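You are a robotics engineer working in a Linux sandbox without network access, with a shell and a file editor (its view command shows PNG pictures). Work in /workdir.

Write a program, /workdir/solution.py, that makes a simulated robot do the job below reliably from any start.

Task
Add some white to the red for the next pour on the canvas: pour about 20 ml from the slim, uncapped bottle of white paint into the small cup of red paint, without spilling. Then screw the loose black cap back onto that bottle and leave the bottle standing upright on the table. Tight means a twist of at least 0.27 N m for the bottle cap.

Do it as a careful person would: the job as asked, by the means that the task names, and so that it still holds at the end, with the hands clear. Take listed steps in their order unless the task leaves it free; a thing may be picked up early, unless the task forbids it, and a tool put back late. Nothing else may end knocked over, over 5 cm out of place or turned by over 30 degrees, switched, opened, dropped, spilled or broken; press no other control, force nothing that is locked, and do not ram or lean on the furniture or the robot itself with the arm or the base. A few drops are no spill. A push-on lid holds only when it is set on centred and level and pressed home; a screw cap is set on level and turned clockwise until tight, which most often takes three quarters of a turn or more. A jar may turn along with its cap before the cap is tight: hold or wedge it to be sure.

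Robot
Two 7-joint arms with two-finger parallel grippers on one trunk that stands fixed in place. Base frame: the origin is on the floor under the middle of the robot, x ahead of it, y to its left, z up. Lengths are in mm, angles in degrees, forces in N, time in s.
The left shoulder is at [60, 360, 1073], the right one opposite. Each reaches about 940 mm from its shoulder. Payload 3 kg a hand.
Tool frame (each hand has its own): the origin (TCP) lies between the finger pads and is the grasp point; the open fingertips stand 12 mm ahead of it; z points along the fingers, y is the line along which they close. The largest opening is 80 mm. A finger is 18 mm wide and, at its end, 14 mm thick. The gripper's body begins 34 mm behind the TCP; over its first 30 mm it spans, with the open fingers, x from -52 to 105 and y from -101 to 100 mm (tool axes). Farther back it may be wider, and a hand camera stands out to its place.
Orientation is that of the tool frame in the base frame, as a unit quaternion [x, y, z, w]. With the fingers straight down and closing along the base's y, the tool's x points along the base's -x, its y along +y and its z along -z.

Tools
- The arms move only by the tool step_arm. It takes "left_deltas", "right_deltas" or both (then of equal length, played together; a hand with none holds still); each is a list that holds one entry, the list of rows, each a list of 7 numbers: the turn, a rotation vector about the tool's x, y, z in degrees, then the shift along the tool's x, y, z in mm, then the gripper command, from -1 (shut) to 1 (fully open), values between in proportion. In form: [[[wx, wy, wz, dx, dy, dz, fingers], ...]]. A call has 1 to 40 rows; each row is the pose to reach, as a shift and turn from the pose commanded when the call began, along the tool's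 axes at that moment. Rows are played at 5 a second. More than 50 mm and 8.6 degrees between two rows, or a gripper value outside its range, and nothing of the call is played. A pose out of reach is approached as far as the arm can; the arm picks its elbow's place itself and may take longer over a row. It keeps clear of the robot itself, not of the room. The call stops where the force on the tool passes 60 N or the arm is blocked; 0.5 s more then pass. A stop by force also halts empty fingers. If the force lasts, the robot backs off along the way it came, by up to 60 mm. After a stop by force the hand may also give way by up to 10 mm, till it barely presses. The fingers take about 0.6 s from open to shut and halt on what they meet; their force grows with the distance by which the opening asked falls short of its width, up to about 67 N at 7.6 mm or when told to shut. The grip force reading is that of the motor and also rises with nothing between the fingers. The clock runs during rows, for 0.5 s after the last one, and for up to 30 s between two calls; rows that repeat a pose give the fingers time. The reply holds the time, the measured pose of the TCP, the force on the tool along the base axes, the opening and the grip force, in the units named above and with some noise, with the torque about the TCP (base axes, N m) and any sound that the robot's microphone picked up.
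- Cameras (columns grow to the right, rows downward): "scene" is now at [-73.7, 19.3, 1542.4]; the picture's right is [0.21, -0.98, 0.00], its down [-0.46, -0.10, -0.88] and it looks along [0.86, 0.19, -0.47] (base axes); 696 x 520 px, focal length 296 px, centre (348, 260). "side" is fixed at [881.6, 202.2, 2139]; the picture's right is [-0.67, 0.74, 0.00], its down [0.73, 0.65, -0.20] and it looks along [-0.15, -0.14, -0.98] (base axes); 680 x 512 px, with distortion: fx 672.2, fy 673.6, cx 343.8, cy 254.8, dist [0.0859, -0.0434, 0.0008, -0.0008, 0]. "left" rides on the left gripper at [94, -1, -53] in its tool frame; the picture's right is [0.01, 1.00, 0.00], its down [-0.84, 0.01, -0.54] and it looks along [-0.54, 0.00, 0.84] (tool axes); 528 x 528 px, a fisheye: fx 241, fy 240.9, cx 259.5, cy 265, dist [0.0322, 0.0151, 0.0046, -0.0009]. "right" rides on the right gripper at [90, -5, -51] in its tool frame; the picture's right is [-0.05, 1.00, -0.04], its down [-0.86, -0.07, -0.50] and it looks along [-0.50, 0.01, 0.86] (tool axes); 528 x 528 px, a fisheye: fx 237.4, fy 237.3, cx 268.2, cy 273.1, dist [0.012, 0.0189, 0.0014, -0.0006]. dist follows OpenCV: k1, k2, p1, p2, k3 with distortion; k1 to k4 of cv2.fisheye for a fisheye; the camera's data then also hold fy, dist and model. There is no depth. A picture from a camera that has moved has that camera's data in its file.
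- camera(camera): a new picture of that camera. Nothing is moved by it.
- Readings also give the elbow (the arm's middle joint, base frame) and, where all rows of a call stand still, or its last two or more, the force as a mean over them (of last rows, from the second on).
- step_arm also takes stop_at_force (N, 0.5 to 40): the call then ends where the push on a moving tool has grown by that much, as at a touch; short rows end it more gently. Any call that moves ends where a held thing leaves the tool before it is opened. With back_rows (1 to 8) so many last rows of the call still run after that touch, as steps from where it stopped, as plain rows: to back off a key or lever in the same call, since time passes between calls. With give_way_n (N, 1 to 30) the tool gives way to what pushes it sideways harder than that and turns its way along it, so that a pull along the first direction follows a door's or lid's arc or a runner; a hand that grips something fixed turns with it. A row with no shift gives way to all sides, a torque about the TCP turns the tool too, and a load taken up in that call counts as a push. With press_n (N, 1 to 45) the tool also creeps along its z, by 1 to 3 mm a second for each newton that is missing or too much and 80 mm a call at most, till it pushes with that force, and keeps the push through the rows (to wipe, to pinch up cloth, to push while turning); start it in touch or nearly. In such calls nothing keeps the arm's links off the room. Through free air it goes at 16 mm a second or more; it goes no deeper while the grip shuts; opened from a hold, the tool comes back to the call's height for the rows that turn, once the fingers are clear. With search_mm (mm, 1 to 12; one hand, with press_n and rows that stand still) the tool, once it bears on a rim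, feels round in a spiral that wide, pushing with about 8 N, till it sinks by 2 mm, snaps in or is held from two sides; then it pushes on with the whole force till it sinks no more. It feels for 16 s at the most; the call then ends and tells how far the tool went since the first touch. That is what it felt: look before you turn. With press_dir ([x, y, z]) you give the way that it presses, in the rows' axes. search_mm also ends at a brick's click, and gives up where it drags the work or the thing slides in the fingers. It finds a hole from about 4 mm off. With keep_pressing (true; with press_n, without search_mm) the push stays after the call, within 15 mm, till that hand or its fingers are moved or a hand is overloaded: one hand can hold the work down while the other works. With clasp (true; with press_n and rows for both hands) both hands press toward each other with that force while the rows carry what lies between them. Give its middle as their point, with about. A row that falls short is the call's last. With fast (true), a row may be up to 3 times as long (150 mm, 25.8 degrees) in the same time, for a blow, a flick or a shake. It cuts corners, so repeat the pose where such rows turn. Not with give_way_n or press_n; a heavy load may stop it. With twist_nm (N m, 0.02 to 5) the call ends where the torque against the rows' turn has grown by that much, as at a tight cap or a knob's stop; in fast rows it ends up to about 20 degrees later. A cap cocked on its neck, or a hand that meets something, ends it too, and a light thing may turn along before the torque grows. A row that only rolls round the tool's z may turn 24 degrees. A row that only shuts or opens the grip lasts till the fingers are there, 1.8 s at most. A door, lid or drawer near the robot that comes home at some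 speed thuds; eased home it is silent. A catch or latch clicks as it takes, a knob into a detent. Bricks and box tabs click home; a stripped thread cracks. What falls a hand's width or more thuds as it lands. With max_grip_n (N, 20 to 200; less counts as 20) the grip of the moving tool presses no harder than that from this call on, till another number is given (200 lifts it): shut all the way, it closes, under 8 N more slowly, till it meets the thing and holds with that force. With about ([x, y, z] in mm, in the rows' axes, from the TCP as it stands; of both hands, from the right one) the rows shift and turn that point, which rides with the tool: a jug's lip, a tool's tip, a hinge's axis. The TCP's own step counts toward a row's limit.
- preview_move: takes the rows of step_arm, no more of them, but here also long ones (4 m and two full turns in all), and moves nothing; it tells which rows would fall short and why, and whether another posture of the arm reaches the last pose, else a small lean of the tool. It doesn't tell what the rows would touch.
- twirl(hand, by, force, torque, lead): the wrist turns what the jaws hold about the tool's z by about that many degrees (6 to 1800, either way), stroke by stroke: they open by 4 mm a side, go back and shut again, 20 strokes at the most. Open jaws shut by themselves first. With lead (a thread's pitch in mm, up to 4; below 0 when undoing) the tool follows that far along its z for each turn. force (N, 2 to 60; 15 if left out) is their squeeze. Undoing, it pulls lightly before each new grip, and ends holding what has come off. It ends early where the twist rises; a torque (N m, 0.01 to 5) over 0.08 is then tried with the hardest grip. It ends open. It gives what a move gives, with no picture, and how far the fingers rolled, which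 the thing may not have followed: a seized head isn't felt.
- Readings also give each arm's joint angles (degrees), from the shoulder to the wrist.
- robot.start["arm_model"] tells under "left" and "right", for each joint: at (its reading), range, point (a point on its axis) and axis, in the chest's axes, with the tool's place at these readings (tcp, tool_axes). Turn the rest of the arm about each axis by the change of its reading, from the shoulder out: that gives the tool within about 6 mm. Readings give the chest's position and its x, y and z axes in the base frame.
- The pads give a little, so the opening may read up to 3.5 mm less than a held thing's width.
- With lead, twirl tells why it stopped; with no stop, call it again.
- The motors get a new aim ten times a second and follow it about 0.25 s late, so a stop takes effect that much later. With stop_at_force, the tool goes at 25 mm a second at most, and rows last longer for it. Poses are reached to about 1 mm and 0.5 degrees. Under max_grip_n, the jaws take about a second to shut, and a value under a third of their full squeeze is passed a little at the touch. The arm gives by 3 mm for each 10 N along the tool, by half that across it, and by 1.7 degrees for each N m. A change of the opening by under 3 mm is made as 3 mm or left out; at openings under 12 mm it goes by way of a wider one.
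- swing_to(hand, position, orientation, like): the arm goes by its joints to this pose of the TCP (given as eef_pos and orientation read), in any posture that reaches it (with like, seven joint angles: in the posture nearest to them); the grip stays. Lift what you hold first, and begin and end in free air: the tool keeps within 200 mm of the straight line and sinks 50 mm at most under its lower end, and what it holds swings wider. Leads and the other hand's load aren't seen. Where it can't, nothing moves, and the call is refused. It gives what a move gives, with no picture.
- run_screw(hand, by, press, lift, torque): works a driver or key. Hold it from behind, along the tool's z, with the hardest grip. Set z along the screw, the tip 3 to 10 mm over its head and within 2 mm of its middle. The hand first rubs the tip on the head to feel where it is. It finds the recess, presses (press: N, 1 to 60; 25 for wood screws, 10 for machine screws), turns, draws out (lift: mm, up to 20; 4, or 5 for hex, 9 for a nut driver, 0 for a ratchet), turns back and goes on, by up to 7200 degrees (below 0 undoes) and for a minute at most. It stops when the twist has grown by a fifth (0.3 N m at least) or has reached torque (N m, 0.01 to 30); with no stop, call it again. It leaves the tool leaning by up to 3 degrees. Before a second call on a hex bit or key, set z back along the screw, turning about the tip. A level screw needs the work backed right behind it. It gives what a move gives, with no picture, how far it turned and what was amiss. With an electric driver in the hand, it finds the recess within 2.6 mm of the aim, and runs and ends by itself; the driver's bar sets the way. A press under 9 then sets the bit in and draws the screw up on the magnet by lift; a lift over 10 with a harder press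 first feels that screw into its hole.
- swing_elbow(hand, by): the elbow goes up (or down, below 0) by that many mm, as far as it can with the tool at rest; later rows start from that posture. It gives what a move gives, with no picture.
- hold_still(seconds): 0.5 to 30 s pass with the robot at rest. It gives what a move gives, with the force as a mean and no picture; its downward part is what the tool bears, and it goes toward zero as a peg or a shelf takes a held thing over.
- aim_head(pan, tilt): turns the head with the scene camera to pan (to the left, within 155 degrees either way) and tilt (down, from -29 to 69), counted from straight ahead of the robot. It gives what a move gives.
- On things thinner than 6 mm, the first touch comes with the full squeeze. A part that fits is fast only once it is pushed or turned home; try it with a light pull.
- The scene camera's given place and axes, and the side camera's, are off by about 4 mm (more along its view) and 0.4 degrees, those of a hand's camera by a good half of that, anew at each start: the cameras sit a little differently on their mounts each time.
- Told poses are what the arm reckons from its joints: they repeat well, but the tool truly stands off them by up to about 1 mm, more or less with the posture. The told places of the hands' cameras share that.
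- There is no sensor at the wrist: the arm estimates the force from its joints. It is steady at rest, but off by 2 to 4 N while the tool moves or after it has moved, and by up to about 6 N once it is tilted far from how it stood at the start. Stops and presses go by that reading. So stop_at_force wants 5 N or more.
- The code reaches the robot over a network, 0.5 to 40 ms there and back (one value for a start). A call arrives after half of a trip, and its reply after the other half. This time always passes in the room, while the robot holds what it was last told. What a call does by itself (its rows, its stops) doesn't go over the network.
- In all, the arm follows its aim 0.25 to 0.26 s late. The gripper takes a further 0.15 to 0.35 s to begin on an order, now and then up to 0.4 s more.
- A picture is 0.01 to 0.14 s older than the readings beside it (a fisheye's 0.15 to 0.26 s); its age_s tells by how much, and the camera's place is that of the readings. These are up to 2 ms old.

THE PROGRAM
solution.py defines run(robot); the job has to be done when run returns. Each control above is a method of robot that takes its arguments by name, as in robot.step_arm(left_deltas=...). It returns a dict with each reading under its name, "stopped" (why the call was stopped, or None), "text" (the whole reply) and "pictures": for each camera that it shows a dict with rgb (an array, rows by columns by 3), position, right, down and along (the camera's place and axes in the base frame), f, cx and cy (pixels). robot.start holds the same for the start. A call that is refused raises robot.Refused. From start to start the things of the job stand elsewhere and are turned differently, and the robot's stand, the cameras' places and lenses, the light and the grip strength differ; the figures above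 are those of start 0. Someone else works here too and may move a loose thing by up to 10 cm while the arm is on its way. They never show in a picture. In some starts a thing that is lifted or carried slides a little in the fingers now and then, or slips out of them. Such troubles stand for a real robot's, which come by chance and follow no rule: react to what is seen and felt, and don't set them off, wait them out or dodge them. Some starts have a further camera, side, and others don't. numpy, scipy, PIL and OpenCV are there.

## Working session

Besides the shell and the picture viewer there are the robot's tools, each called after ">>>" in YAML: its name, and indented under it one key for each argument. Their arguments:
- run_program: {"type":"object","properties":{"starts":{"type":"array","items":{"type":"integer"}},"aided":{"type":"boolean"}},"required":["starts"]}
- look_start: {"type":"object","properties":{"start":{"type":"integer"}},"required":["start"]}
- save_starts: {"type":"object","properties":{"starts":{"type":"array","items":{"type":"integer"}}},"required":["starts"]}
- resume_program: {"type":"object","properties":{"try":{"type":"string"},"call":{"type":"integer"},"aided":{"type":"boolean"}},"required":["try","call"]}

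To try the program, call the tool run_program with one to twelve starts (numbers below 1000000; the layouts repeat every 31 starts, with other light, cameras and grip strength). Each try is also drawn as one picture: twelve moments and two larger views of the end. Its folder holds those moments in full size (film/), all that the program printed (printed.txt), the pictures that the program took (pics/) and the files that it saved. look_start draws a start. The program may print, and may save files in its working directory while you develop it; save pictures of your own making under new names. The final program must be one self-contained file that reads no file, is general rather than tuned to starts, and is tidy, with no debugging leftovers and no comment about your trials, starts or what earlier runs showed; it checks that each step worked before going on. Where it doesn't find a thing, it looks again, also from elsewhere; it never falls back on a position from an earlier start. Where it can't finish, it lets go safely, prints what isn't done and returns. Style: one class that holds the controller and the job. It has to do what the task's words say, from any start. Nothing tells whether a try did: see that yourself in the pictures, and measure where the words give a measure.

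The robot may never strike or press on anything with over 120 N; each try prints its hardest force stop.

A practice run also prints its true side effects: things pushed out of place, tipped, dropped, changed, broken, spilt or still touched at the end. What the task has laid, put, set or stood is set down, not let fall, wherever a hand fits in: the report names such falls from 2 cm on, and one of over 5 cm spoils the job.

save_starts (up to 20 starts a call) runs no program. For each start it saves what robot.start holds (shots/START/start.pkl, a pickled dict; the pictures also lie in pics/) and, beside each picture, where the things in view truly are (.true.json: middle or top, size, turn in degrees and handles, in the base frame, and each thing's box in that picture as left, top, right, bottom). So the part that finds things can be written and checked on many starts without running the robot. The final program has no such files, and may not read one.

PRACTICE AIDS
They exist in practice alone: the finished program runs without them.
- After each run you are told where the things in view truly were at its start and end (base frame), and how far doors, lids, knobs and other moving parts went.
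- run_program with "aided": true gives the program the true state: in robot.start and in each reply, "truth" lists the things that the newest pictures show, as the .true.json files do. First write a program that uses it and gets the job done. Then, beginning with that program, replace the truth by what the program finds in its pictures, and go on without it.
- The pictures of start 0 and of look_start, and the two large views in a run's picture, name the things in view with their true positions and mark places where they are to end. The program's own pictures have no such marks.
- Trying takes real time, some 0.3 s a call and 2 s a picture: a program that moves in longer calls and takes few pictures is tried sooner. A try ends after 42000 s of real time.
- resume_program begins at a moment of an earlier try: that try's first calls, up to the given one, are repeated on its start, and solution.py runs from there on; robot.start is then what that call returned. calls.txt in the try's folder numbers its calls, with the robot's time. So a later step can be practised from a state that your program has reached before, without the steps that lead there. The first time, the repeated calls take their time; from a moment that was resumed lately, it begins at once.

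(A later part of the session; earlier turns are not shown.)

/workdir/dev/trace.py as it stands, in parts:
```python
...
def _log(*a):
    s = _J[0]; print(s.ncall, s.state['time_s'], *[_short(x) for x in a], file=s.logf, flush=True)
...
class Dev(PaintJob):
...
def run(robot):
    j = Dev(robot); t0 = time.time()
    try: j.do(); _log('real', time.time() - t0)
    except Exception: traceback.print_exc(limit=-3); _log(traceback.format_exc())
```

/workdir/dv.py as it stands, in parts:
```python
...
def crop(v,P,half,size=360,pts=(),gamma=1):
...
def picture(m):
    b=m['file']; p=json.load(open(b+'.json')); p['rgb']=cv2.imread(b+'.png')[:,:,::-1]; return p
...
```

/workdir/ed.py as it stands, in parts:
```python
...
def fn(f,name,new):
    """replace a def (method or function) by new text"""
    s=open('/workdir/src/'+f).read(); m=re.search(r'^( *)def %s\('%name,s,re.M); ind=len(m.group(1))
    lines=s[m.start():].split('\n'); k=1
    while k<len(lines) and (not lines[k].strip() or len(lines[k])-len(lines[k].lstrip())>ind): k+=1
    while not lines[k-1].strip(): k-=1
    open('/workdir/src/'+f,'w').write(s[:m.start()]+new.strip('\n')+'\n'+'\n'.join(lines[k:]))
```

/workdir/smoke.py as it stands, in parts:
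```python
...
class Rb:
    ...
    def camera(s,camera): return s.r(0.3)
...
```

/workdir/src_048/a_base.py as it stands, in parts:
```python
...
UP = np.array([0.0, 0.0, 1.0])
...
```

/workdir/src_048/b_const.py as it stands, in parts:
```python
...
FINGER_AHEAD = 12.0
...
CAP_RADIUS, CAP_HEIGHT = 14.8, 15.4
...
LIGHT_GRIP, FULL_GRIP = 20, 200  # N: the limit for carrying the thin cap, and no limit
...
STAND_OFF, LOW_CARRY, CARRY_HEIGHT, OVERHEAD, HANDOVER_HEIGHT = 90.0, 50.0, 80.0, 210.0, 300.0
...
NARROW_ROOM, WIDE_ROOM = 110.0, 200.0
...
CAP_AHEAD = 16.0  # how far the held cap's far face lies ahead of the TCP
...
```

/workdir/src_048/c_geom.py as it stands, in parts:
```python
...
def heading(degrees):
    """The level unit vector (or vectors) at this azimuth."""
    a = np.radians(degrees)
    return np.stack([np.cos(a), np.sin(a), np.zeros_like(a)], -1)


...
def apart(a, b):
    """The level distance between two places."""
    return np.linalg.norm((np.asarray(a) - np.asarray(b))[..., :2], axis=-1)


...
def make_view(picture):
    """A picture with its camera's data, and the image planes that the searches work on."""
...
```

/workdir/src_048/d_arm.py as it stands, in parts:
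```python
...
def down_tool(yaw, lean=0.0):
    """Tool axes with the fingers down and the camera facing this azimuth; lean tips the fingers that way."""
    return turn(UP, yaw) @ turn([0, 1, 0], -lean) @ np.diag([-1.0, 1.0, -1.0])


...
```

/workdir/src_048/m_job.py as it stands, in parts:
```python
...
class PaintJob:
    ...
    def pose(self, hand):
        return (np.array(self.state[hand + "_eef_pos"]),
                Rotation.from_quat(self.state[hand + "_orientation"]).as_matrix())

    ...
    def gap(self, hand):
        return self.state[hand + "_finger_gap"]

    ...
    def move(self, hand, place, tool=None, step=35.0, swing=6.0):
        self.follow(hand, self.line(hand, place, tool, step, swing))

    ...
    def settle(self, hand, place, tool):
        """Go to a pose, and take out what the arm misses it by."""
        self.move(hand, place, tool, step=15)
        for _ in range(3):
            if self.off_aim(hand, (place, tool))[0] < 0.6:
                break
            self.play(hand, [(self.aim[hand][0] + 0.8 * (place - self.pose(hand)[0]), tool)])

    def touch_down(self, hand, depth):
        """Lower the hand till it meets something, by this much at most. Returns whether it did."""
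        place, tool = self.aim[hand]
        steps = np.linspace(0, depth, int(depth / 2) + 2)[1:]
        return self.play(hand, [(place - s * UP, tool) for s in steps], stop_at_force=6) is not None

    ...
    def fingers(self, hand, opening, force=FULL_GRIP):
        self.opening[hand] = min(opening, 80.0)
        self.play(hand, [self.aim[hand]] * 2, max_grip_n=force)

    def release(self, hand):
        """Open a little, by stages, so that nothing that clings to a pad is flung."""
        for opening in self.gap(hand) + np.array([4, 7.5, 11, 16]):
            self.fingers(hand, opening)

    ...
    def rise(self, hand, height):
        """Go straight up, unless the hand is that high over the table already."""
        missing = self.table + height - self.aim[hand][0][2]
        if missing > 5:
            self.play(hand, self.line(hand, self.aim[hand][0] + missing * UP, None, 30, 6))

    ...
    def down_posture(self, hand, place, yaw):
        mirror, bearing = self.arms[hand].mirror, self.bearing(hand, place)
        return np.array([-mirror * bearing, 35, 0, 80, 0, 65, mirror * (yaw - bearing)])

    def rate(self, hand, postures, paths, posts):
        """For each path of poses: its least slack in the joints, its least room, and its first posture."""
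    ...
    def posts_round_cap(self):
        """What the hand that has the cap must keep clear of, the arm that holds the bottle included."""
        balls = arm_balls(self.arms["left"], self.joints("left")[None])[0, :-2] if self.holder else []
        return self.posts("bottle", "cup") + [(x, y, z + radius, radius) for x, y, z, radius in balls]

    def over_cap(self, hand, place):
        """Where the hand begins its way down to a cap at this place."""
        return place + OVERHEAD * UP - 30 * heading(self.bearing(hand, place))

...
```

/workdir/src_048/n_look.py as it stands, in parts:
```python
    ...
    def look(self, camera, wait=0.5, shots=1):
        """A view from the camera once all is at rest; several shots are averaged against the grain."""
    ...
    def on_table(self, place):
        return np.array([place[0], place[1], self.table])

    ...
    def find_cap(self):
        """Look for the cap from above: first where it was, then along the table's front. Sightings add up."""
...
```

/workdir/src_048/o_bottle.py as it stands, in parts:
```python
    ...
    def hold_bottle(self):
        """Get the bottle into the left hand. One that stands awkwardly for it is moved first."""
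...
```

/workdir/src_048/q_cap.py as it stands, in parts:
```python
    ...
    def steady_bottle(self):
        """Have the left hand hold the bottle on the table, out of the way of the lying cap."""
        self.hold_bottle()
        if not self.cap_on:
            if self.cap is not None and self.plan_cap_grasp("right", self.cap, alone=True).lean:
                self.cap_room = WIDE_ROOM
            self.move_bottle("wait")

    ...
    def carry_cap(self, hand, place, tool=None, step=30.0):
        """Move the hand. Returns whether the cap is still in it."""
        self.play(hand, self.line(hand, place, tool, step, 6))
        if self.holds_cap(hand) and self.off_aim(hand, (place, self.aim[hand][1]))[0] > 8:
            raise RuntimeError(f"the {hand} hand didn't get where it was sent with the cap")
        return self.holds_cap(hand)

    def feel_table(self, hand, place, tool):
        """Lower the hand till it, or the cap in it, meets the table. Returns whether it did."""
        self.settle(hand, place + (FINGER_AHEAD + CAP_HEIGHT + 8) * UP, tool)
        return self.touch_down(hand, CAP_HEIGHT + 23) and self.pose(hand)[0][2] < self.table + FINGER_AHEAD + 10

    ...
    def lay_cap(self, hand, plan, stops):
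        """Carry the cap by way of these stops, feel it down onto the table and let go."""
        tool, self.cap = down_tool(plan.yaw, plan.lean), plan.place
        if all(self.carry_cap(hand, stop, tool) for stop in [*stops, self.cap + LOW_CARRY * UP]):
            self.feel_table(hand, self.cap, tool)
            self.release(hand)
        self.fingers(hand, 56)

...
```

>>> run_program:
  starts: [1036,1037,1038,1039,1040,1041,1042,1043,1044,1045,1046,1047]

```text
start 1036: the program ran to its end; ended at 255 s after 181 calls; force stops 0; side effects: none; picture: runs/048_start1036/film.png
truly, at the start (base frame, mm): white paint bottle middle [711.0, -131.0, 882.0], turned 157.0 degrees; red paint cup middle [744.0, 317.0, 832.0], turned 140.0 degrees; bottle cap middle [770.0, -233.0, 813.0], turned -151.0 degrees
truly, at the end (base frame, mm): white paint bottle middle [755.0, -29.0, 882.0], turned 171.0 degrees; red paint cup middle [744.0, 317.0, 832.0], turned 140.0 degrees
truly, parts that move: scale tare button slides from 0 (shut) to 2 (open) mm: -0 at the start, -0 to -0 on the way, -0 at the end; spray bottle trigger turns from 0 (shut) to 20 (open) degrees: -0 at the start, -0 to -0 on the way, -0 at the end; orange pot lid turns from 0 (shut) to 130 (open) degrees: -0 at the start, -0 to -0 on the way, -0 at the end
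Done: about 24 ml poured, the cap is tight and the bottle stands.

start 1037: the program ran to its end; ended at 285 s after 217 calls; force stops 0; side effects: none; picture: runs/048_start1037/film.png
truly, at the start (base frame, mm): white paint bottle middle [801.0, 96.0, 870.0], turned 90.0 degrees; red paint cup middle [749.0, 210.0, 820.0], turned -146.0 degrees; bottle cap middle [826.0, -101.0, 802.0], turned -135.0 degrees
truly, at the end (base frame, mm): white paint bottle middle [712.0, 76.0, 870.0], turned 66.0 degrees; red paint cup middle [749.0, 210.0, 820.0], turned -146.0 degrees; bottle cap middle [712.0, 76.0, 942.0], turned -59.0 degrees
truly, parts that move: scale tare button slides from 0 (shut) to 2 (open) mm: -0 at the start, -0 to -0 on the way, -0 at the end; spray bottle trigger turns from 0 (shut) to 20 (open) degrees: -0 at the start, -0 to -0 on the way, -0 at the end; orange pot lid turns from 0 (shut) to 130 (open) degrees: -0 at the start, -0 to -0 on the way, -0 at the end
Done: about 22 ml poured, the cap is tight and the bottle stands.

start 1038: the program ran to its end; ended at 337 s after 262 calls; force stops 0; side effects: none; picture: runs/048_start1038/film.png
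truly, at the start (base frame, mm): white paint bottle middle [818.0, -110.0, 876.0], turned 66.0 degrees; red paint cup middle [742.0, 118.0, 826.0], turned 2.0 degrees; bottle cap middle [752.0, -261.0, 808.0], turned -85.0 degrees
truly, at the end (base frame, mm): white paint bottle middle [725.0, -15.0, 876.0], turned 83.0 degrees; red paint cup middle [742.0, 118.0, 826.0], turned 2.0 degrees
truly, parts that move: scale tare button slides from 0 (shut) to 2 (open) mm: -0 at the start, -0 to -0 on the way, -0 at the end; orange pot lid turns from 0 (shut) to 130 (open) degrees: -0 at the start, -0 to -0 on the way, -0 at the end; spray bottle trigger turns from 0 (shut) to 20 (open) degrees: -0 at the start, -0 to -0 on the way, -0 at the end
Done: about 21 ml poured, the cap is tight and the bottle stands.

start 1039: the program ran to its end; ended at 252 s after 188 calls; force stops 0; side effects: none; picture: runs/048_start1039/film.png
truly, at the start (base frame, mm): white paint bottle middle [755.0, -154.0, 868.0], turned -56.0 degrees; red paint cup middle [837.0, 156.0, 818.0], turned -58.0 degrees; bottle cap middle [768.0, -227.0, 799.0], turned -77.0 degrees
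truly, at the end (base frame, mm): white paint bottle middle [740.0, -1.0, 868.0], turned -43.0 degrees; red paint cup middle [837.0, 156.0, 818.0], turned -58.0 degrees
truly, parts that move: scale tare button slides from 0 (shut) to 2 (open) mm: -0 at the start, -0 to -0 on the way, -0 at the end; spray bottle trigger turns from 0 (shut) to 20 (open) degrees: -0 at the start, -0 to -0 on the way, -0 at the end
Done: about 18 ml poured, the cap is tight and the bottle stands.

start 1040: the program ran to its end; ended at 244 s after 185 calls; force stops 0; side effects: none; picture: runs/048_start1040/film.png
truly, at the start (base frame, mm): white paint bottle middle [859.0, 78.0, 872.0], turned -67.0 degrees; red paint cup middle [726.0, 388.0, 822.0], turned 140.0 degrees; green-tipped stir stick middle [938.0, 157.0, 844.0], turned 81.0 degrees
truly, at the end (base frame, mm): white paint bottle middle [725.0, 15.0, 872.0], turned -64.0 degrees; red paint cup middle [726.0, 388.0, 822.0], turned 140.0 degrees
truly, parts that move: scale tare button slides from 0 (shut) to 2 (open) mm: -0 at the start, -0 to -0 on the way, -0 at the end; spray bottle trigger turns from 0 (shut) to 20 (open) degrees: -0 at the start, -0 to -0 on the way, -0 at the end; orange pot lid turns from 0 (shut) to 130 (open) degrees: -0 at the start, -0 to -0 on the way, -0 at the end
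Done: about 22 ml poured, the cap is tight and the bottle stands.

start 1041: the program ran to its end; ended at 1573 s after 1568 calls; force stops 0; side effects: none; picture: runs/048_start1041/film.png
truly, at the start (base frame, mm): white paint bottle middle [690.0, -167.0, 876.0], turned 19.0 degrees; red paint cup middle [819.0, 66.0, 826.0], turned 103.0 degrees; bottle cap middle [759.0, -187.0, 807.0], turned -39.0 degrees; green-tipped stir stick middle [935.0, 82.0, 847.0], turned 70.0 degrees
truly, at the end (base frame, mm): white paint bottle middle [724.0, 1.0, 876.0], turned 78.0 degrees; red paint cup middle [819.0, 66.0, 826.0], turned 103.0 degrees; bottle cap middle [696.0, -327.0, 815.0], turned -36.0 degrees
truly, parts that move: scale tare button slides from 0 (shut) to 2 (open) mm: -0 at the start, -0 to -0 on the way, -0 at the end; spray bottle trigger turns from 0 (shut) to 20 (open) degrees: -0 at the start, -0 to -0 on the way, -0 at the end
Setback in screwing the cap on: the cap isn't to be seen
Setback in screwing the cap on: the cap isn't to be seen
Setback in screwing the cap on: the cap isn't to be seen
Setback in screwing the cap on: the cap isn't to be seen
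Setback in screwing the cap on: the cap isn't to be seen
Setback in screwing the cap on: the cap isn't to be seen
Setback in screwing the cap on: the cap isn't to be seen
Setback in screwing the cap on: the cap isn't to be seen
Setback in screwing the cap on: the cap isn't to be seen
Setback in screwing the cap on: the cap isn't to be seen
Setback in screwing the cap on: the cap isn't to be seen
Setback in screwing the cap on: the cap isn't to be seen
Setback in screwing the cap on: the cap isn't to be seen
Setback in screwing the cap on: the cap isn't to be seen
Not done: screwing the cap on, seeing the capped bottle stand (about 20 ml poured).

start 1042: the program ran to its end; ended at 293 s after 223 calls; force stops 0; side effects: none; picture: runs/048_start1042/film.png
truly, at the start (base frame, mm): white paint bottle middle [727.0, -183.0, 880.0], turned -38.0 degrees; red paint cup middle [828.0, 115.0, 829.0], turned 10.0 degrees
truly, at the end (base frame, mm): white paint bottle middle [704.0, -1.0, 880.0], turned -33.0 degrees; red paint cup middle [828.0, 115.0, 829.0], turned 10.0 degrees
truly, parts that move: scale tare button slides from 0 (shut) to 2 (open) mm: -0 at the start, -0 to -0 on the way, -0 at the end; spray bottle trigger turns from 0 (shut) to 20 (open) degrees: -0 at the start, -0 to -0 on the way, -0 at the end
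Done: about 19 ml poured, the cap is tight and the bottle stands.

start 1043: the program ran to its end; ended at 515 s after 396 calls; force stops 0; side effects: none; picture: runs/048_start1043/film.png
truly, at the start (base frame, mm): white paint bottle middle [848.0, 112.0, 879.0], turned 119.0 degrees; red paint cup middle [832.0, 350.0, 829.0], turned -48.0 degrees; bottle cap middle [856.0, -118.0, 810.0], turned -26.0 degrees
truly, at the end (base frame, mm): white paint bottle middle [785.0, -90.0, 879.0], turned 111.0 degrees; red paint cup middle [832.0, 350.0, 829.0], turned -48.0 degrees
truly, parts that move: scale tare button slides from 0 (shut) to 2 (open) mm: -0 at the start, -0 to -0 on the way, -0 at the end; spray bottle trigger turns from 0 (shut) to 20 (open) degrees: -0 at the start, -0 to -0 on the way, -0 at the end; orange pot lid turns from 0 (shut) to 130 (open) degrees: -0 at the start, -0 to -0 on the way, -0 at the end
Setback in pouring the white paint: the left hand didn't get where it was sent (stopped in row 11 (left hand): the held thing left the tool; the commanded pose is now the measured one)
Setback in pouring the white paint: the bottle has slid in the fingers
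Setback in pouring the white paint: the bottle has slid in the fingers
Done: about 20 ml poured, the cap is tight and the bottle stands.

start 1044: the program ran to its end; ended at 393 s after 283 calls; force stops 0; side effects: none; picture: runs/048_start1044/film.png
truly, at the start (base frame, mm): white paint bottle middle [710.0, -7.0, 881.0], turned 64.0 degrees; red paint cup middle [846.0, 377.0, 831.0], turned -157.0 degrees; bottle cap middle [772.0, -77.0, 812.0], turned -49.0 degrees
truly, at the end (base frame, mm): white paint bottle middle [696.0, 75.0, 881.0], turned 66.0 degrees; red paint cup middle [846.0, 377.0, 831.0], turned -157.0 degrees; bottle cap middle [696.0, 75.0, 953.0], turned 163.0 degrees
truly, parts that move: scale tare button slides from 0 (shut) to 2 (open) mm: -0 at the start, -0 to -0 on the way, -0 at the end; spray bottle trigger turns from 0 (shut) to 20 (open) degrees: -0 at the start, -0 to -0 on the way, -0 at the end
Done: about 22 ml poured, the cap is tight and the bottle stands.

start 1045: the program ran to its end; ended at 355 s after 260 calls; force stops 0; side effects: none; picture: runs/048_start1045/film.png
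truly, at the start (base frame, mm): white paint bottle middle [799.0, 94.0, 874.0], turned -133.0 degrees; red paint cup middle [776.0, 346.0, 824.0], turned 155.0 degrees; bottle cap middle [780.0, -131.0, 805.0], turned -71.0 degrees
truly, at the end (base frame, mm): white paint bottle middle [725.0, 30.0, 874.0], turned -128.0 degrees; red paint cup middle [776.0, 346.0, 824.0], turned 155.0 degrees
truly, parts that move: scale tare button slides from 0 (shut) to 2 (open) mm: -0 at the start, -0 to -0 on the way, -0 at the end; spray bottle trigger turns from 0 (shut) to 20 (open) degrees: -0 at the start, -0 to -0 on the way, -0 at the end
Setback in pouring the white paint: the bottle has slid in the fingers
Done: about 17 ml poured, the cap is tight and the bottle stands.

start 1046: the program ran to its end; ended at 251 s after 189 calls; force stops 0; side effects: none; picture: runs/048_start1046/film.png
truly, at the start (base frame, mm): white paint bottle middle [683.0, 20.0, 878.0], turned -11.0 degrees; red paint cup middle [829.0, 52.0, 828.0], turned -83.0 degrees; bottle cap middle [819.0, -139.0, 810.0], turned -118.0 degrees; scale tare button middle [919.0, -137.0, 821.0], slid to -0.0 (shut 0.0, open 2.0)
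truly, at the end (base frame, mm): white paint bottle middle [742.0, 17.0, 878.0], turned -4.0 degrees; red paint cup middle [829.0, 52.0, 828.0], turned -83.0 degrees
truly, parts that move: scale tare button slides from 0 (shut) to 2 (open) mm: -0 at the start, -0 to -0 on the way, -0 at the end; spray bottle trigger turns from 0 (shut) to 20 (open) degrees: -0 at the start, -0 to -0 on the way, -0 at the end
Done: about 19 ml poured, the cap is tight and the bottle stands.

start 1047: the program ran to its end; ended at 325 s after 252 calls; force stops 0; side effects: none; picture: runs/048_start1047/film.png
truly, at the start (base frame, mm): white paint bottle middle [788.0, -104.0, 876.0], turned 143.0 degrees; red paint cup middle [849.0, 63.0, 826.0], turned -86.0 degrees; bottle cap middle [777.0, -196.0, 807.0], turned -105.0 degrees
truly, at the end (base frame, mm): white paint bottle middle [754.0, -15.0, 876.0], turned 146.0 degrees; red paint cup middle [849.0, 63.0, 826.0], turned -86.0 degrees
truly, parts that move: scale tare button slides from 0 (shut) to 2 (open) mm: -0 at the start, -0 to -0 on the way, -0 at the end; orange pot lid turns from 0 (shut) to 130 (open) degrees: -0 at the start, -0 to -0 on the way, -0 at the end; spray bottle trigger turns from 0 (shut) to 20 (open) degrees: -0 at the start, -0 to -0 on the way, -0 at the end
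Done: about 23 ml poured, the cap is tight and the bottle stands.
```

```bash
cd /workdir && python - <<'E'
from dv import *
d='runs/048_start1041'
fs=sorted((f[:-4] for f in glob.glob(d+'/pics/*_right.png')),key=lambda f:int(f.split('/')[-1].split('_')[0]))
P=np.array([696,-327,815.]); ims=[]; last=None
for f in fs:
    n=int(f.split('/')[-1].split('_')[0])
    if n<130: continue
    v=make_view(picture({'file':f}))
    if last is not None and np.linalg.norm(v.place-last)<3: continue
    last=v.place
    r=np.linalg.norm(v.place-P)
    im=crop(v,P,70*240/r,250,gamma=.6); cv2.putText(im,'%d r%d'%(n,r),(3,14),0,.5,(0,255,255),1); ims.append(im); print(n,v.place)
    if len(ims)==15: break
cv2.imwrite('side_1041.png',np.vstack([np.hstack(ims[i:i+5]) for i in (0,5,10)]))
E
sed -n 120,175p runs/048_start1041/calls.txt | tr '\n' ';'; sed -n '/^def find_disc/,/^def [a-z_]*(/p' src/e_see.py; grep -n "^def " src/e_see.py; sed -n '/^def match_wires/,/^def [a-z_]*(/p;/^def cap_wires/,/^def [a-z_]*(/p' src/e_see.py
```

```text
145 [ 613.5 -225.9 1099.3]
152 [ 760.2 -273.6  968.7]
166 [ 614.8 -227.1 1098. ]
172 [ 639.6 -396.3  968.4]
186 [ 546.5 -340.9 1098.1]
191 [ 626.2 -226.7 1098.4]
196 [ 632.2 -308.7 1098.3]
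202 [ 600.8 -146.3 1097.9]
207 [ 551.4  -48.  1098.3]
212 [ 631.8 -256.2 1098.6]
234 [ 572.   -45.1 1127.6]
237 [ 511.6 -234.7 1127.8]
245 [ 626.1 -227.2 1098.2]
250 [ 633.2 -309.3 1097.9]
255 [ 600.9 -145.9 1097.6]
120 133.4 s hold_still;121 133.4 s camera;122 136.0 s step_arm;123 137.0 s hold_still;124 137.1 s camera;125 137.1 s camera;126 137.1 s camera;127 140.9 s step_arm;128 142.4 s step_arm;129 143.4 s hold_still;130 143.4 s camera;131 143.5 s camera;132 145.7 s step_arm;133 146.4 s step_arm;134 150.1 s step_arm;135 150.8 s step_arm;136 153.8 s step_arm;137 156.3 s step_arm;138 158.6 s step_arm;139 159.9 s step_arm;140 162.8 s step_arm;141 163.9 s hold_still;142 163.9 s camera;143 163.9 s camera;144 164.0 s camera;145 166.3 s step_arm;146 167.8 s step_arm;147 168.9 s hold_still;148 168.9 s camera;149 168.9 s camera;150 171.1 s step_arm;151 174.8 s step_arm;152 175.5 s step_arm;153 176.2 s step_arm;154 179.1 s step_arm;155 181.4 s step_arm;156 182.7 s step_arm;157 184.4 s step_arm;158 186.6 s step_arm;159 187.6 s hold_still;160 187.6 s camera;161 187.7 s camera;162 187.7 s camera;163 189.6 s step_arm;164 190.6 s hold_still;165 190.7 s camera;166 190.7 s camera;167 190.8 s camera;168 192.4 s step_arm;169 193.4 s hold_still;170 193.5 s camera;171 193.5 s camera;172 193.6 s camera;173 195.7 s step_arm;174 196.7 s hold_still;175 196.7 s camera;def find_disc(view, middle, span):
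    """Look for the lying cap within span of a place: upright it shows as a plain disc, upturned as a thin ring.

    Returns the middle of its upper face, how well it shows (0 to 1), and whether it is upturned.
    """
    steps = np.arange(-span - 20, span + 21.0)
    places = middle + grid(steps, steps, [0])[:, :, 0]
    pixels = project(view, places)
    image = np.log(cv2.GaussianBlur(read(view.grey, pixels), (0, 0), 1.0) + 10)
    dark = (read(view.valid, pixels) > 0.5) & (image < np.median(image) + 1.0)
    down, across = np.gradient(image - 0.7 * cv2.GaussianBlur(image, (0, 0), 2.5))
    slope = across + 1j * down
    strength = np.abs(slope) / np.hypot(np.abs(slope), 0.02)
    around = np.arange(-20, 21) + 1j * np.arange(-20, 21)[:, None]

    def circle(radius, power):
        weights = np.exp(-0.5 * (np.abs(around) - radius) ** 2)
        field = strength * np.exp(1j * power * np.angle(slope))
        kernel = weights / weights.sum() * np.exp(1j * power * np.angle(-around))
        return cv2.filter2D(field.real, -1, kernel.real) + cv2.filter2D(field.imag, -1, kernel.imag)

    outer, inner = ([circle(radius, power) for power in (1, 2, 4)] for radius in (CAP_RADIUS, CAP_RADIUS - 2.4))
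    core = np.abs(around) < CAP_RADIUS - 3.3
    upright = 0.2 * outer[0] + 0.5 * outer[1] + 0.3 * outer[2] - 0.5 * cv2.filter2D(strength, -1, core / core.sum())
    upturned = 0.5 * np.minimum(outer[0], -inner[0]) + 0.25 * (inner[1] + inner[2]) - 0.15
    allowed = (cv2.blur(dark.astype(float), (33, 33)) > 0.85) & (np.abs(places - middle).max(-1) < span + 0.5)
    scores = np.maximum(upright, upturned) * allowed
    best = np.unravel_index(scores.argmax(), scores.shape)
    return places[best], scores[best], upturned[best] > upright[best]


# ---------------------------------------------------------------- things at close range

def wire_model(arcs, side):
3:def clear_sight(view, gap):
19:def colour_cast(view):
26:def add_planes(view, cast):
37:def silhouette(view, foot, radii, heights, counts):
52:def ring(centre, radius, count=72):
58:def cup_outline(view, foot):
62:def bottle_outline(view, foot):
66:def likely_feet(sights, full_step, outline, feet, count, either_way=False):
87:def alignment(sights, faint, outline, foot):
101:def find_standing(sights, full_step, outline, feet, tries, either_way=False):
111:def find_cup(views, feet):
115:def find_bottle(views, feet, tries):
119:def front_edge(views, table):
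133:def unlike_table(views, places):
147:def find_disc(view, middle, span):
180:def wire_model(arcs, side):
196:def bottle_wires():
203:def cap_wires(eye, held):
216:def match_wires(view, wires, start, stages, faint=0.012, dark_inside=False):
240:def find_rim(view, guess, span):
254:def paint_level(view, mouth, guess, span):
276:def neck_colours(view, mouth, axis):
288:def filled_share(colours, empty):
def cap_wires(eye, held):
    """The cap's edges, clockwise round what is dark, from the middle of its rim.

    eye is the camera's height over the rim. Of a held cap, only what stands out under the fingers counts.
    """
    arcs = [(14.4, 0, *((245, 115) if eye > 0 else (-95, 95)), 14)]
    if not held:
        arcs.append((14.0, CAP_HEIGHT, *((115, 245) if eye < CAP_HEIGHT else (95, -95)), 14))
    elif eye < -1.5:
        arcs.append((12.3, 0, -180, 165, 16))
    return wire_model(arcs, (-4.6, 14.3, 1, 3 if held else 13, 8))


def match_wires(view, wires, start, stages, faint=0.012, dark_inside=False):
def match_wires(view, wires, start, stages, faint=0.012, dark_inside=False):
    """The pose (x, y, z, turn about y) at which the wires lie best on edges, and how well they do (0 to 1).

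    Each stage tries a grid round the best pose so far: it gives the spans, then the steps. Edges
    with less contrast than faint count for less.
    """
    power = 1 if dark_inside else 2
    down, across = np.gradient(np.log(cv2.GaussianBlur(view.grey, (0, 0), 1.2) + 20))
    slope = across + 1j * down
    field = view.valid * np.abs(slope) / np.hypot(np.abs(slope), faint) * np.exp(1j * power * np.angle(slope))
    best = np.array(start, float)
    for spans, steps in stages:
        offsets = [step * np.arange(-(span // step), span // step + 1) for span, step in zip(spans, steps)]
        places, results = best[:3] + grid(*offsets[:3]).reshape(-1, 1, 3), []
        for lean in best[3] + offsets[3]:
            points, along = (part @ turn([0, 1, 0], lean).T for part in wires)
            pixels = project(view, places + points)
            normal = (unit(project(view, places + points + 0.1 * along) - pixels) @ [-1j, 1]) ** power
            scores = (read(field.real, pixels) * normal.real + read(field.imag, pixels) * normal.imag).mean(1)
            results.append((scores.max(), *places[scores.argmax(), 0], lean))
        score, best = max(results)[0], np.array(max(results)[1:])
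    return best, score


def find_rim(view, guess, span):
```

View /workdir/side_1041.png

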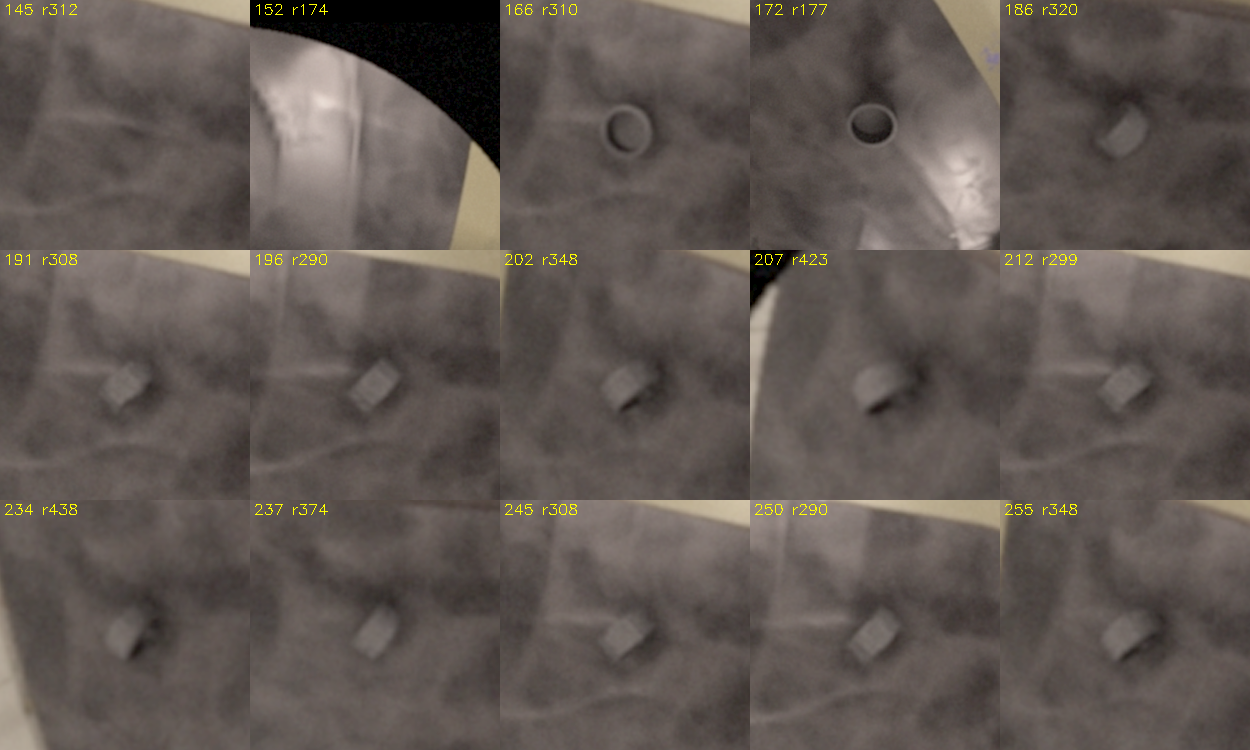

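```bash
cd /workdir && cat dev/flip.py; sed -n '/^def wire_model/,/^def cap_wires/p' src/e_see.py; cat > solution.py <<'E'
def show(r, tag):
    t=[(x['name'],x['centre'],x.get('tilt')) for x in r.get('truth') or [] if 'cap' in x['name']]
    print(tag, r.get('time_s'), r.get('right_eef_pos'), r.get('right_finger_gap'), r.get('right_finger_force'), r.get('stopped'), [l for l in (r.get('text') or '').split('\n') if 'heard' in l], t)
def run(robot):
    show(robot.start,'start'); print('arm_model' in robot.start, robot.start.get('arm_model',{}).get('right',{}).get('range'))
    print([x for x in robot.camera(camera='right')['truth'] if 'cap' in x['name']])
E
```

```text
_fd = find_disc; _once = [1]
def find_disc(view, middle, span):
    a, b, c = _fd(view, middle, span)
    if span == 15 and _once and not c and not _J[0].plan_cap_grasp('right', _J[0].cap).lean: _once.pop(); c = True
    return a, b, c
def _skip(s): s.hold_bottle(); s.poured = 20
Dev.pour = _skip
Dev.gauge_paint = lambda s, m: None
def wire_model(arcs, side):
    """Points and directions along level arcs and along an upright line and its mirror image.

    An arc is (radius, height, first angle, last angle, count); side is (x, y, lowest z, highest z, count).
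    """
    points, along = [], []
    for radius, height, first, last, count in arcs:
        outward = heading(np.linspace(first, last, count))
        points.append(radius * outward + height * UP)
        along.append(np.sign(last - first) * np.cross(UP, outward))
    for sign in (1, -1):
        points.append(grid([side[0]], [sign * side[1]], np.linspace(*side[2:])).reshape(-1, 3))
        along.append(0 * points[-1] + sign * UP)
    return np.concatenate(points), np.concatenate(along)


def bottle_wires():
    """The edges of the collar, the neck and the label in a level hand's axes, from the bottle's mouth."""
    return wire_model([(14.2, -18.2, 110, 250, 14), (10.9, -16.5, 125, 235, 8), (11.3, -18.3, -60, 60, 10),
                       (11.5, -16.0, -65, 65, 10), (11.5, -0.8, 120, 240, 8), (26.4, -56.5, 0, 348, 30)],
                      (-2.6, 11.5, -13, -1.5, 10))


def cap_wires(eye, held):
```

>>> resume_program:
  try: "048_start1041"
  call: 155
  aided: true

```text
start 1041: the program ran to its end; ended at 181 s after 1 calls; force stops 0; side effects: bottle white is still touched; picture: runs/049_start1041/film.png
truly, at the start (base frame, mm): white paint bottle middle [690.0, -167.0, 876.0], turned 19.0 degrees; red paint cup middle [819.0, 66.0, 826.0], turned 103.0 degrees; bottle cap middle [759.0, -187.0, 807.0], turned -39.0 degrees; green-tipped stir stick middle [935.0, 82.0, 847.0], turned 70.0 degrees
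truly, at the end (base frame, mm): white paint bottle middle [723.0, 1.0, 876.0], turned 27.0 degrees; red paint cup middle [819.0, 66.0, 826.0], turned 103.0 degrees; bottle cap middle [696.0, -327.0, 815.0], turned -36.0 degrees; green paint cup middle [927.0, 60.0, 826.0], turned -132.0 degrees; green-tipped stir stick middle [935.0, 82.0, 847.0], turned 70.0 degrees; scale tare button middle [927.0, -230.0, 819.0], slid to -0.0 (shut 0.0, open 2.0); blue-tipped stir stick middle [1037.0, 10.0, 845.0], turned 140.0 degrees; sponge middle [1002.0, -337.0, 816.0]; blue paint cup middle [1053.0, -4.0, 826.0], turned -116.0 degrees; scale middle [1015.0, -179.0, 808.0], turned -93.0 degrees; spray bottle trigger middle [1117.0, -361.0, 966.0], turned to -0.0 degrees (shut 0.0, open 20.0); water spray bottle middle [1119.0, -390.0, 904.0], turned -86.0 degrees; yellow paint cup middle [1167.0, 65.0, 826.0], turned -135.0 degrees
truly, parts that move: scale tare button slides from 0 (shut) to 2 (open) mm: -0 at the start, -0 to -0 on the way, -0 at the end; spray bottle trigger turns from 0 (shut) to 20 (open) degrees: -0 at the start, -0 to -0 on the way, -0 at the end
start 181.4 [694.2, -329.0, 917.4] 21.2 0.1 stopped in row 9 (right hand): the held thing left the tool; the commanded pose is now the measured one [] [('bottle cap', [696.0, -327.0, 815.0], 90)]
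True [[-164.0, 164.0], [-99.0, 99.0], [-164.0, 164.0], [6.0, 174.0], [-164.0, 164.0], [-33.0, 179.0], [-209.0, 119.0]]
[{'name': 'bottle cap', 'centre': [696.0, -327.0, 815.0], 'size': [31.0, 31.0, 16.0], 'yaw': -36.0, 'tilt': 90, 'foot_top_z': [798.0, 832.0]}]
```

```bash
cd /workdir && cp solution_048.py solution.py
```

```text
(no output)
```

```bash
cd /workdir && python - <<'E'
from ed import *
fn('m_job.py','plan_cap_grasp','''
    def rate_cap_grasps(self, hand, place, options, posts):
        """The merit of coming down on a cap at this place with each of these (yaw, lean)."""
        stops = (self.over_cap(hand, place), place + 120 * UP, place + 60 * UP, place + CAP_HEIGHT * UP)
        paths = [[(stop, down_tool(*option)) for stop in stops] for option in options]
        slack, room, _ = self.rate(hand, [self.down_posture(hand, place, yaw) for yaw, _ in options], paths, posts)
        return self.merit(slack, room + 5)

    def plan_cap_grasp(self, hand, place, fixed_lean=None, alone=False):
        """The best yaw and lean for the hand to come down on a cap; it leans only where it must to reach."""
        bearing = self.bearing(hand, place)
        ways = [(range(-90, 166, 15), [0]), ((-30, 0, 30), (10, 18))]
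        if hand == "right":
            ways.append(((-155, 155), (-15, -25, -35)))
        options = [(bearing + yaw, lean) for yaws, leans in ways for yaw in yaws for lean in leans
                   if fixed_lean in (None, lean)]
        merit, costs = self.rate_cap_grasps(hand, place, options, [] if alone else self.posts_round_cap()), []
        for yaw, lean in options:
            tips = place + 35 * heading(np.array([yaw - 90, yaw + 90]))[:, None]
            crowding = 25 - apart(tips, self.covered_spots).min(initial=25)
            costs.append(0.03 * abs(yaw - 45) + crowding + (18 + 0.3 * abs(lean) if lean else 0))
        best = np.argmax(np.where(merit > 0, merit - costs, merit - 100))
        return SimpleNamespace(merit=merit[best], place=place, yaw=options[best][0], lean=options[best][1])

    def plan_cap_tip(self):
        """For a cap on its side: the best way to take it across its axis, and the way to put it down tipped over."""
        bearing, posts = self.bearing("right", self.cap), self.posts_round_cap()
        options = [(bearing + (self.cap_axis + half + skew - bearing + 180) % 360 - 180, skew, *leans)
                   for half in (0, 180) for skew in (0, -12, 12) for leans in ((0, -42), (16, -26))]
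        taking, leaving = (self.rate_cap_grasps("right", self.cap, [(way[0], way[end]) for way in options], posts)
                           for end in (2, 3))
        merit = np.minimum(taking, leaving)
        best = np.argmax(np.minimum(merit, 12) - [0.6 * abs(way[1]) for way in options])
        yaw, _, *leans = options[best]
        return [SimpleNamespace(merit=merit[best], place=self.cap, yaw=yaw, lean=lean) for lean in leans]
''')
E
cat > dev/wheel.py <<'E'

def _skip(s): s.hold_bottle(); s.poured = 20
Dev.pour = _skip
Dev.gauge_paint = lambda s, m: None
def _truecap(s):
    s.look('right'); return s.T['bottle cap']
def _stand_on_side(s, rng):
    """test set-up: put the cap on its side; returns the axis"""
    for _ in range(3):
        s.rise('right', OVERHEAD); s.opening['right'] = 80.0; s.find_cap(); t = s.T['bottle cap']
        s.cap = s.on_table(t['centre']); b = s.bearing('right', s.cap); posts = s.posts_round_cap()
        opts = [(b + y, -45) for y in range(-160, 161, 20)]
        m = s.rate_cap_grasps('right', s.cap, opts, posts); tool = down_tool(*opts[m.argmax()]); _log('prank take', m.max())
        if m.max() < -3: raise ValueError('no prank')
        spots = s.free_spots[(s.free_spots[:, 1] < -110) & (apart(s.free_spots, s.bottle) > 130)]
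        for _ in range(300):
            spot = spots[rng.integers(len(spots))]; yaw = s.bearing('right', spot) + rng.uniform(-90, 90)
            if s.rate_cap_grasps('right', spot + 14 * UP, [(yaw, 31)], posts)[0] > 3: break
        else: raise ValueError('no prank spot')
        s.opening['right'] = 56.0
        s.move('right', s.over_cap('right', s.cap), tool); s.move('right', s.cap + 100 * UP); s.feel_table('right', s.cap, tool)
        s.settle('right', np.array([*s.cap[:2], s.pose('right')[0][2] + 2]), tool); s.fingers('right', 0, 30)
        mid = s.over_cap('right', s.cap) - 40 * heading(b)
        if s.carry_cap('right', s.cap + 120 * UP) and s.carry_cap('right', mid) and s.carry_cap('right', mid, down_tool(b)):
            tool = down_tool(yaw, 31)
            if s.carry_cap('right', s.over_cap('right', spot), tool) and s.carry_cap('right', spot + 60 * UP):
                s.touch_down('right', 33); s.release('right')
        s.fingers('right', 56); s.rise('right', 120); t = _truecap(s); _log('PRANK', yaw, t['tilt'], t['centre'])
        if 80 < t['tilt'] < 100: return yaw
    raise ValueError('prank failed')
E
cat > dev/wheel_collect.py <<'E'

def _collect(s):
    rng = np.random.default_rng(int(abs(s.robot.start['right_eef_pos'][0]) * 10))
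    s.cap_room = WIDE_ROOM; s.steady_bottle()
    axis = _stand_on_side(s, rng); rec = []
    for k in range(3):
        s.rise('right', OVERHEAD); s.opening['right'] = 80.0; n0 = len(s.meta)
        t = s.T['bottle cap']; s.cap = s.on_table(np.add(t['centre'], rng.uniform(-40, 40, 3)))
        fd = globals()['find_disc']
        globals()['find_disc'] = lambda *a: (fd(*a)[0], 0.0, False)
        s.find_cap(); globals()['find_disc'] = fd
        t = s.T['bottle cap']; s.cap, s.cap_axis = s.on_table(t['centre']), axis; n1 = len(s.meta)
        if not 80 < t['tilt'] < 100: break
        take, leave = s.plan_cap_tip(); _log('TIP', take, leave)
        rec.append(dict(n0=n0, n1=n1, n2=n1, axis=axis, centre=t['centre'], table=s.table)); pickle.dump(rec, open('wheel.pkl', 'wb'))
        if take.merit < -3: break
        tool = down_tool(take.yaw, take.lean)
        s.move('right', s.over_cap('right', s.cap), tool)
        for h in (120, 70): s.move('right', s.cap + h * UP); s.look('right', shots=2)
        rec[-1]['n2'] = len(s.meta); pickle.dump(rec, open('wheel.pkl', 'wb'))
        s.opening['right'] = 56.0; s.feel_table('right', s.cap, tool)
        s.settle('right', np.array([*s.cap[:2], s.pose('right')[0][2] + CAP_AHEAD - FINGER_AHEAD]), tool); s.fingers('right', 0, LIGHT_GRIP); _log('gap', s.gap('right'))
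        if k < 2:
            spots = s.free_spots[(s.free_spots[:, 1] < -110) & (apart(s.free_spots, s.bottle) > 130)]
            for _ in range(300):
                spot = spots[rng.integers(len(spots))]; axis = s.bearing('right', spot) + rng.uniform(-90, 90)
                if abs(axis - take.yaw) < 170 and s.rate_cap_grasps('right', spot, [(axis, take.lean)], s.posts_round_cap())[0] > 5: break
            s.lay_cap('right', SimpleNamespace(place=spot, yaw=axis, lean=take.lean), [s.over_cap('right', spot)] if s.carry_cap('right', s.over_cap('right', s.cap)) else [])
        else:
            s.lay_cap('right', leave, [])
        s.rise('right', 120); t = _truecap(s); _log('AFTER', k, t['tilt'], t['centre'])
    raise ValueError('end')
Dev.close_bottle = _collect
E
cat src/*.py dev/trace.py dev/wheel.py dev/wheel_collect.py | sed 's/traceback.print_exc(limit=-3)/print(traceback.format_exc()[-60:])/' > solution.py; python -c "import solution"
```

```text
(no output)
```

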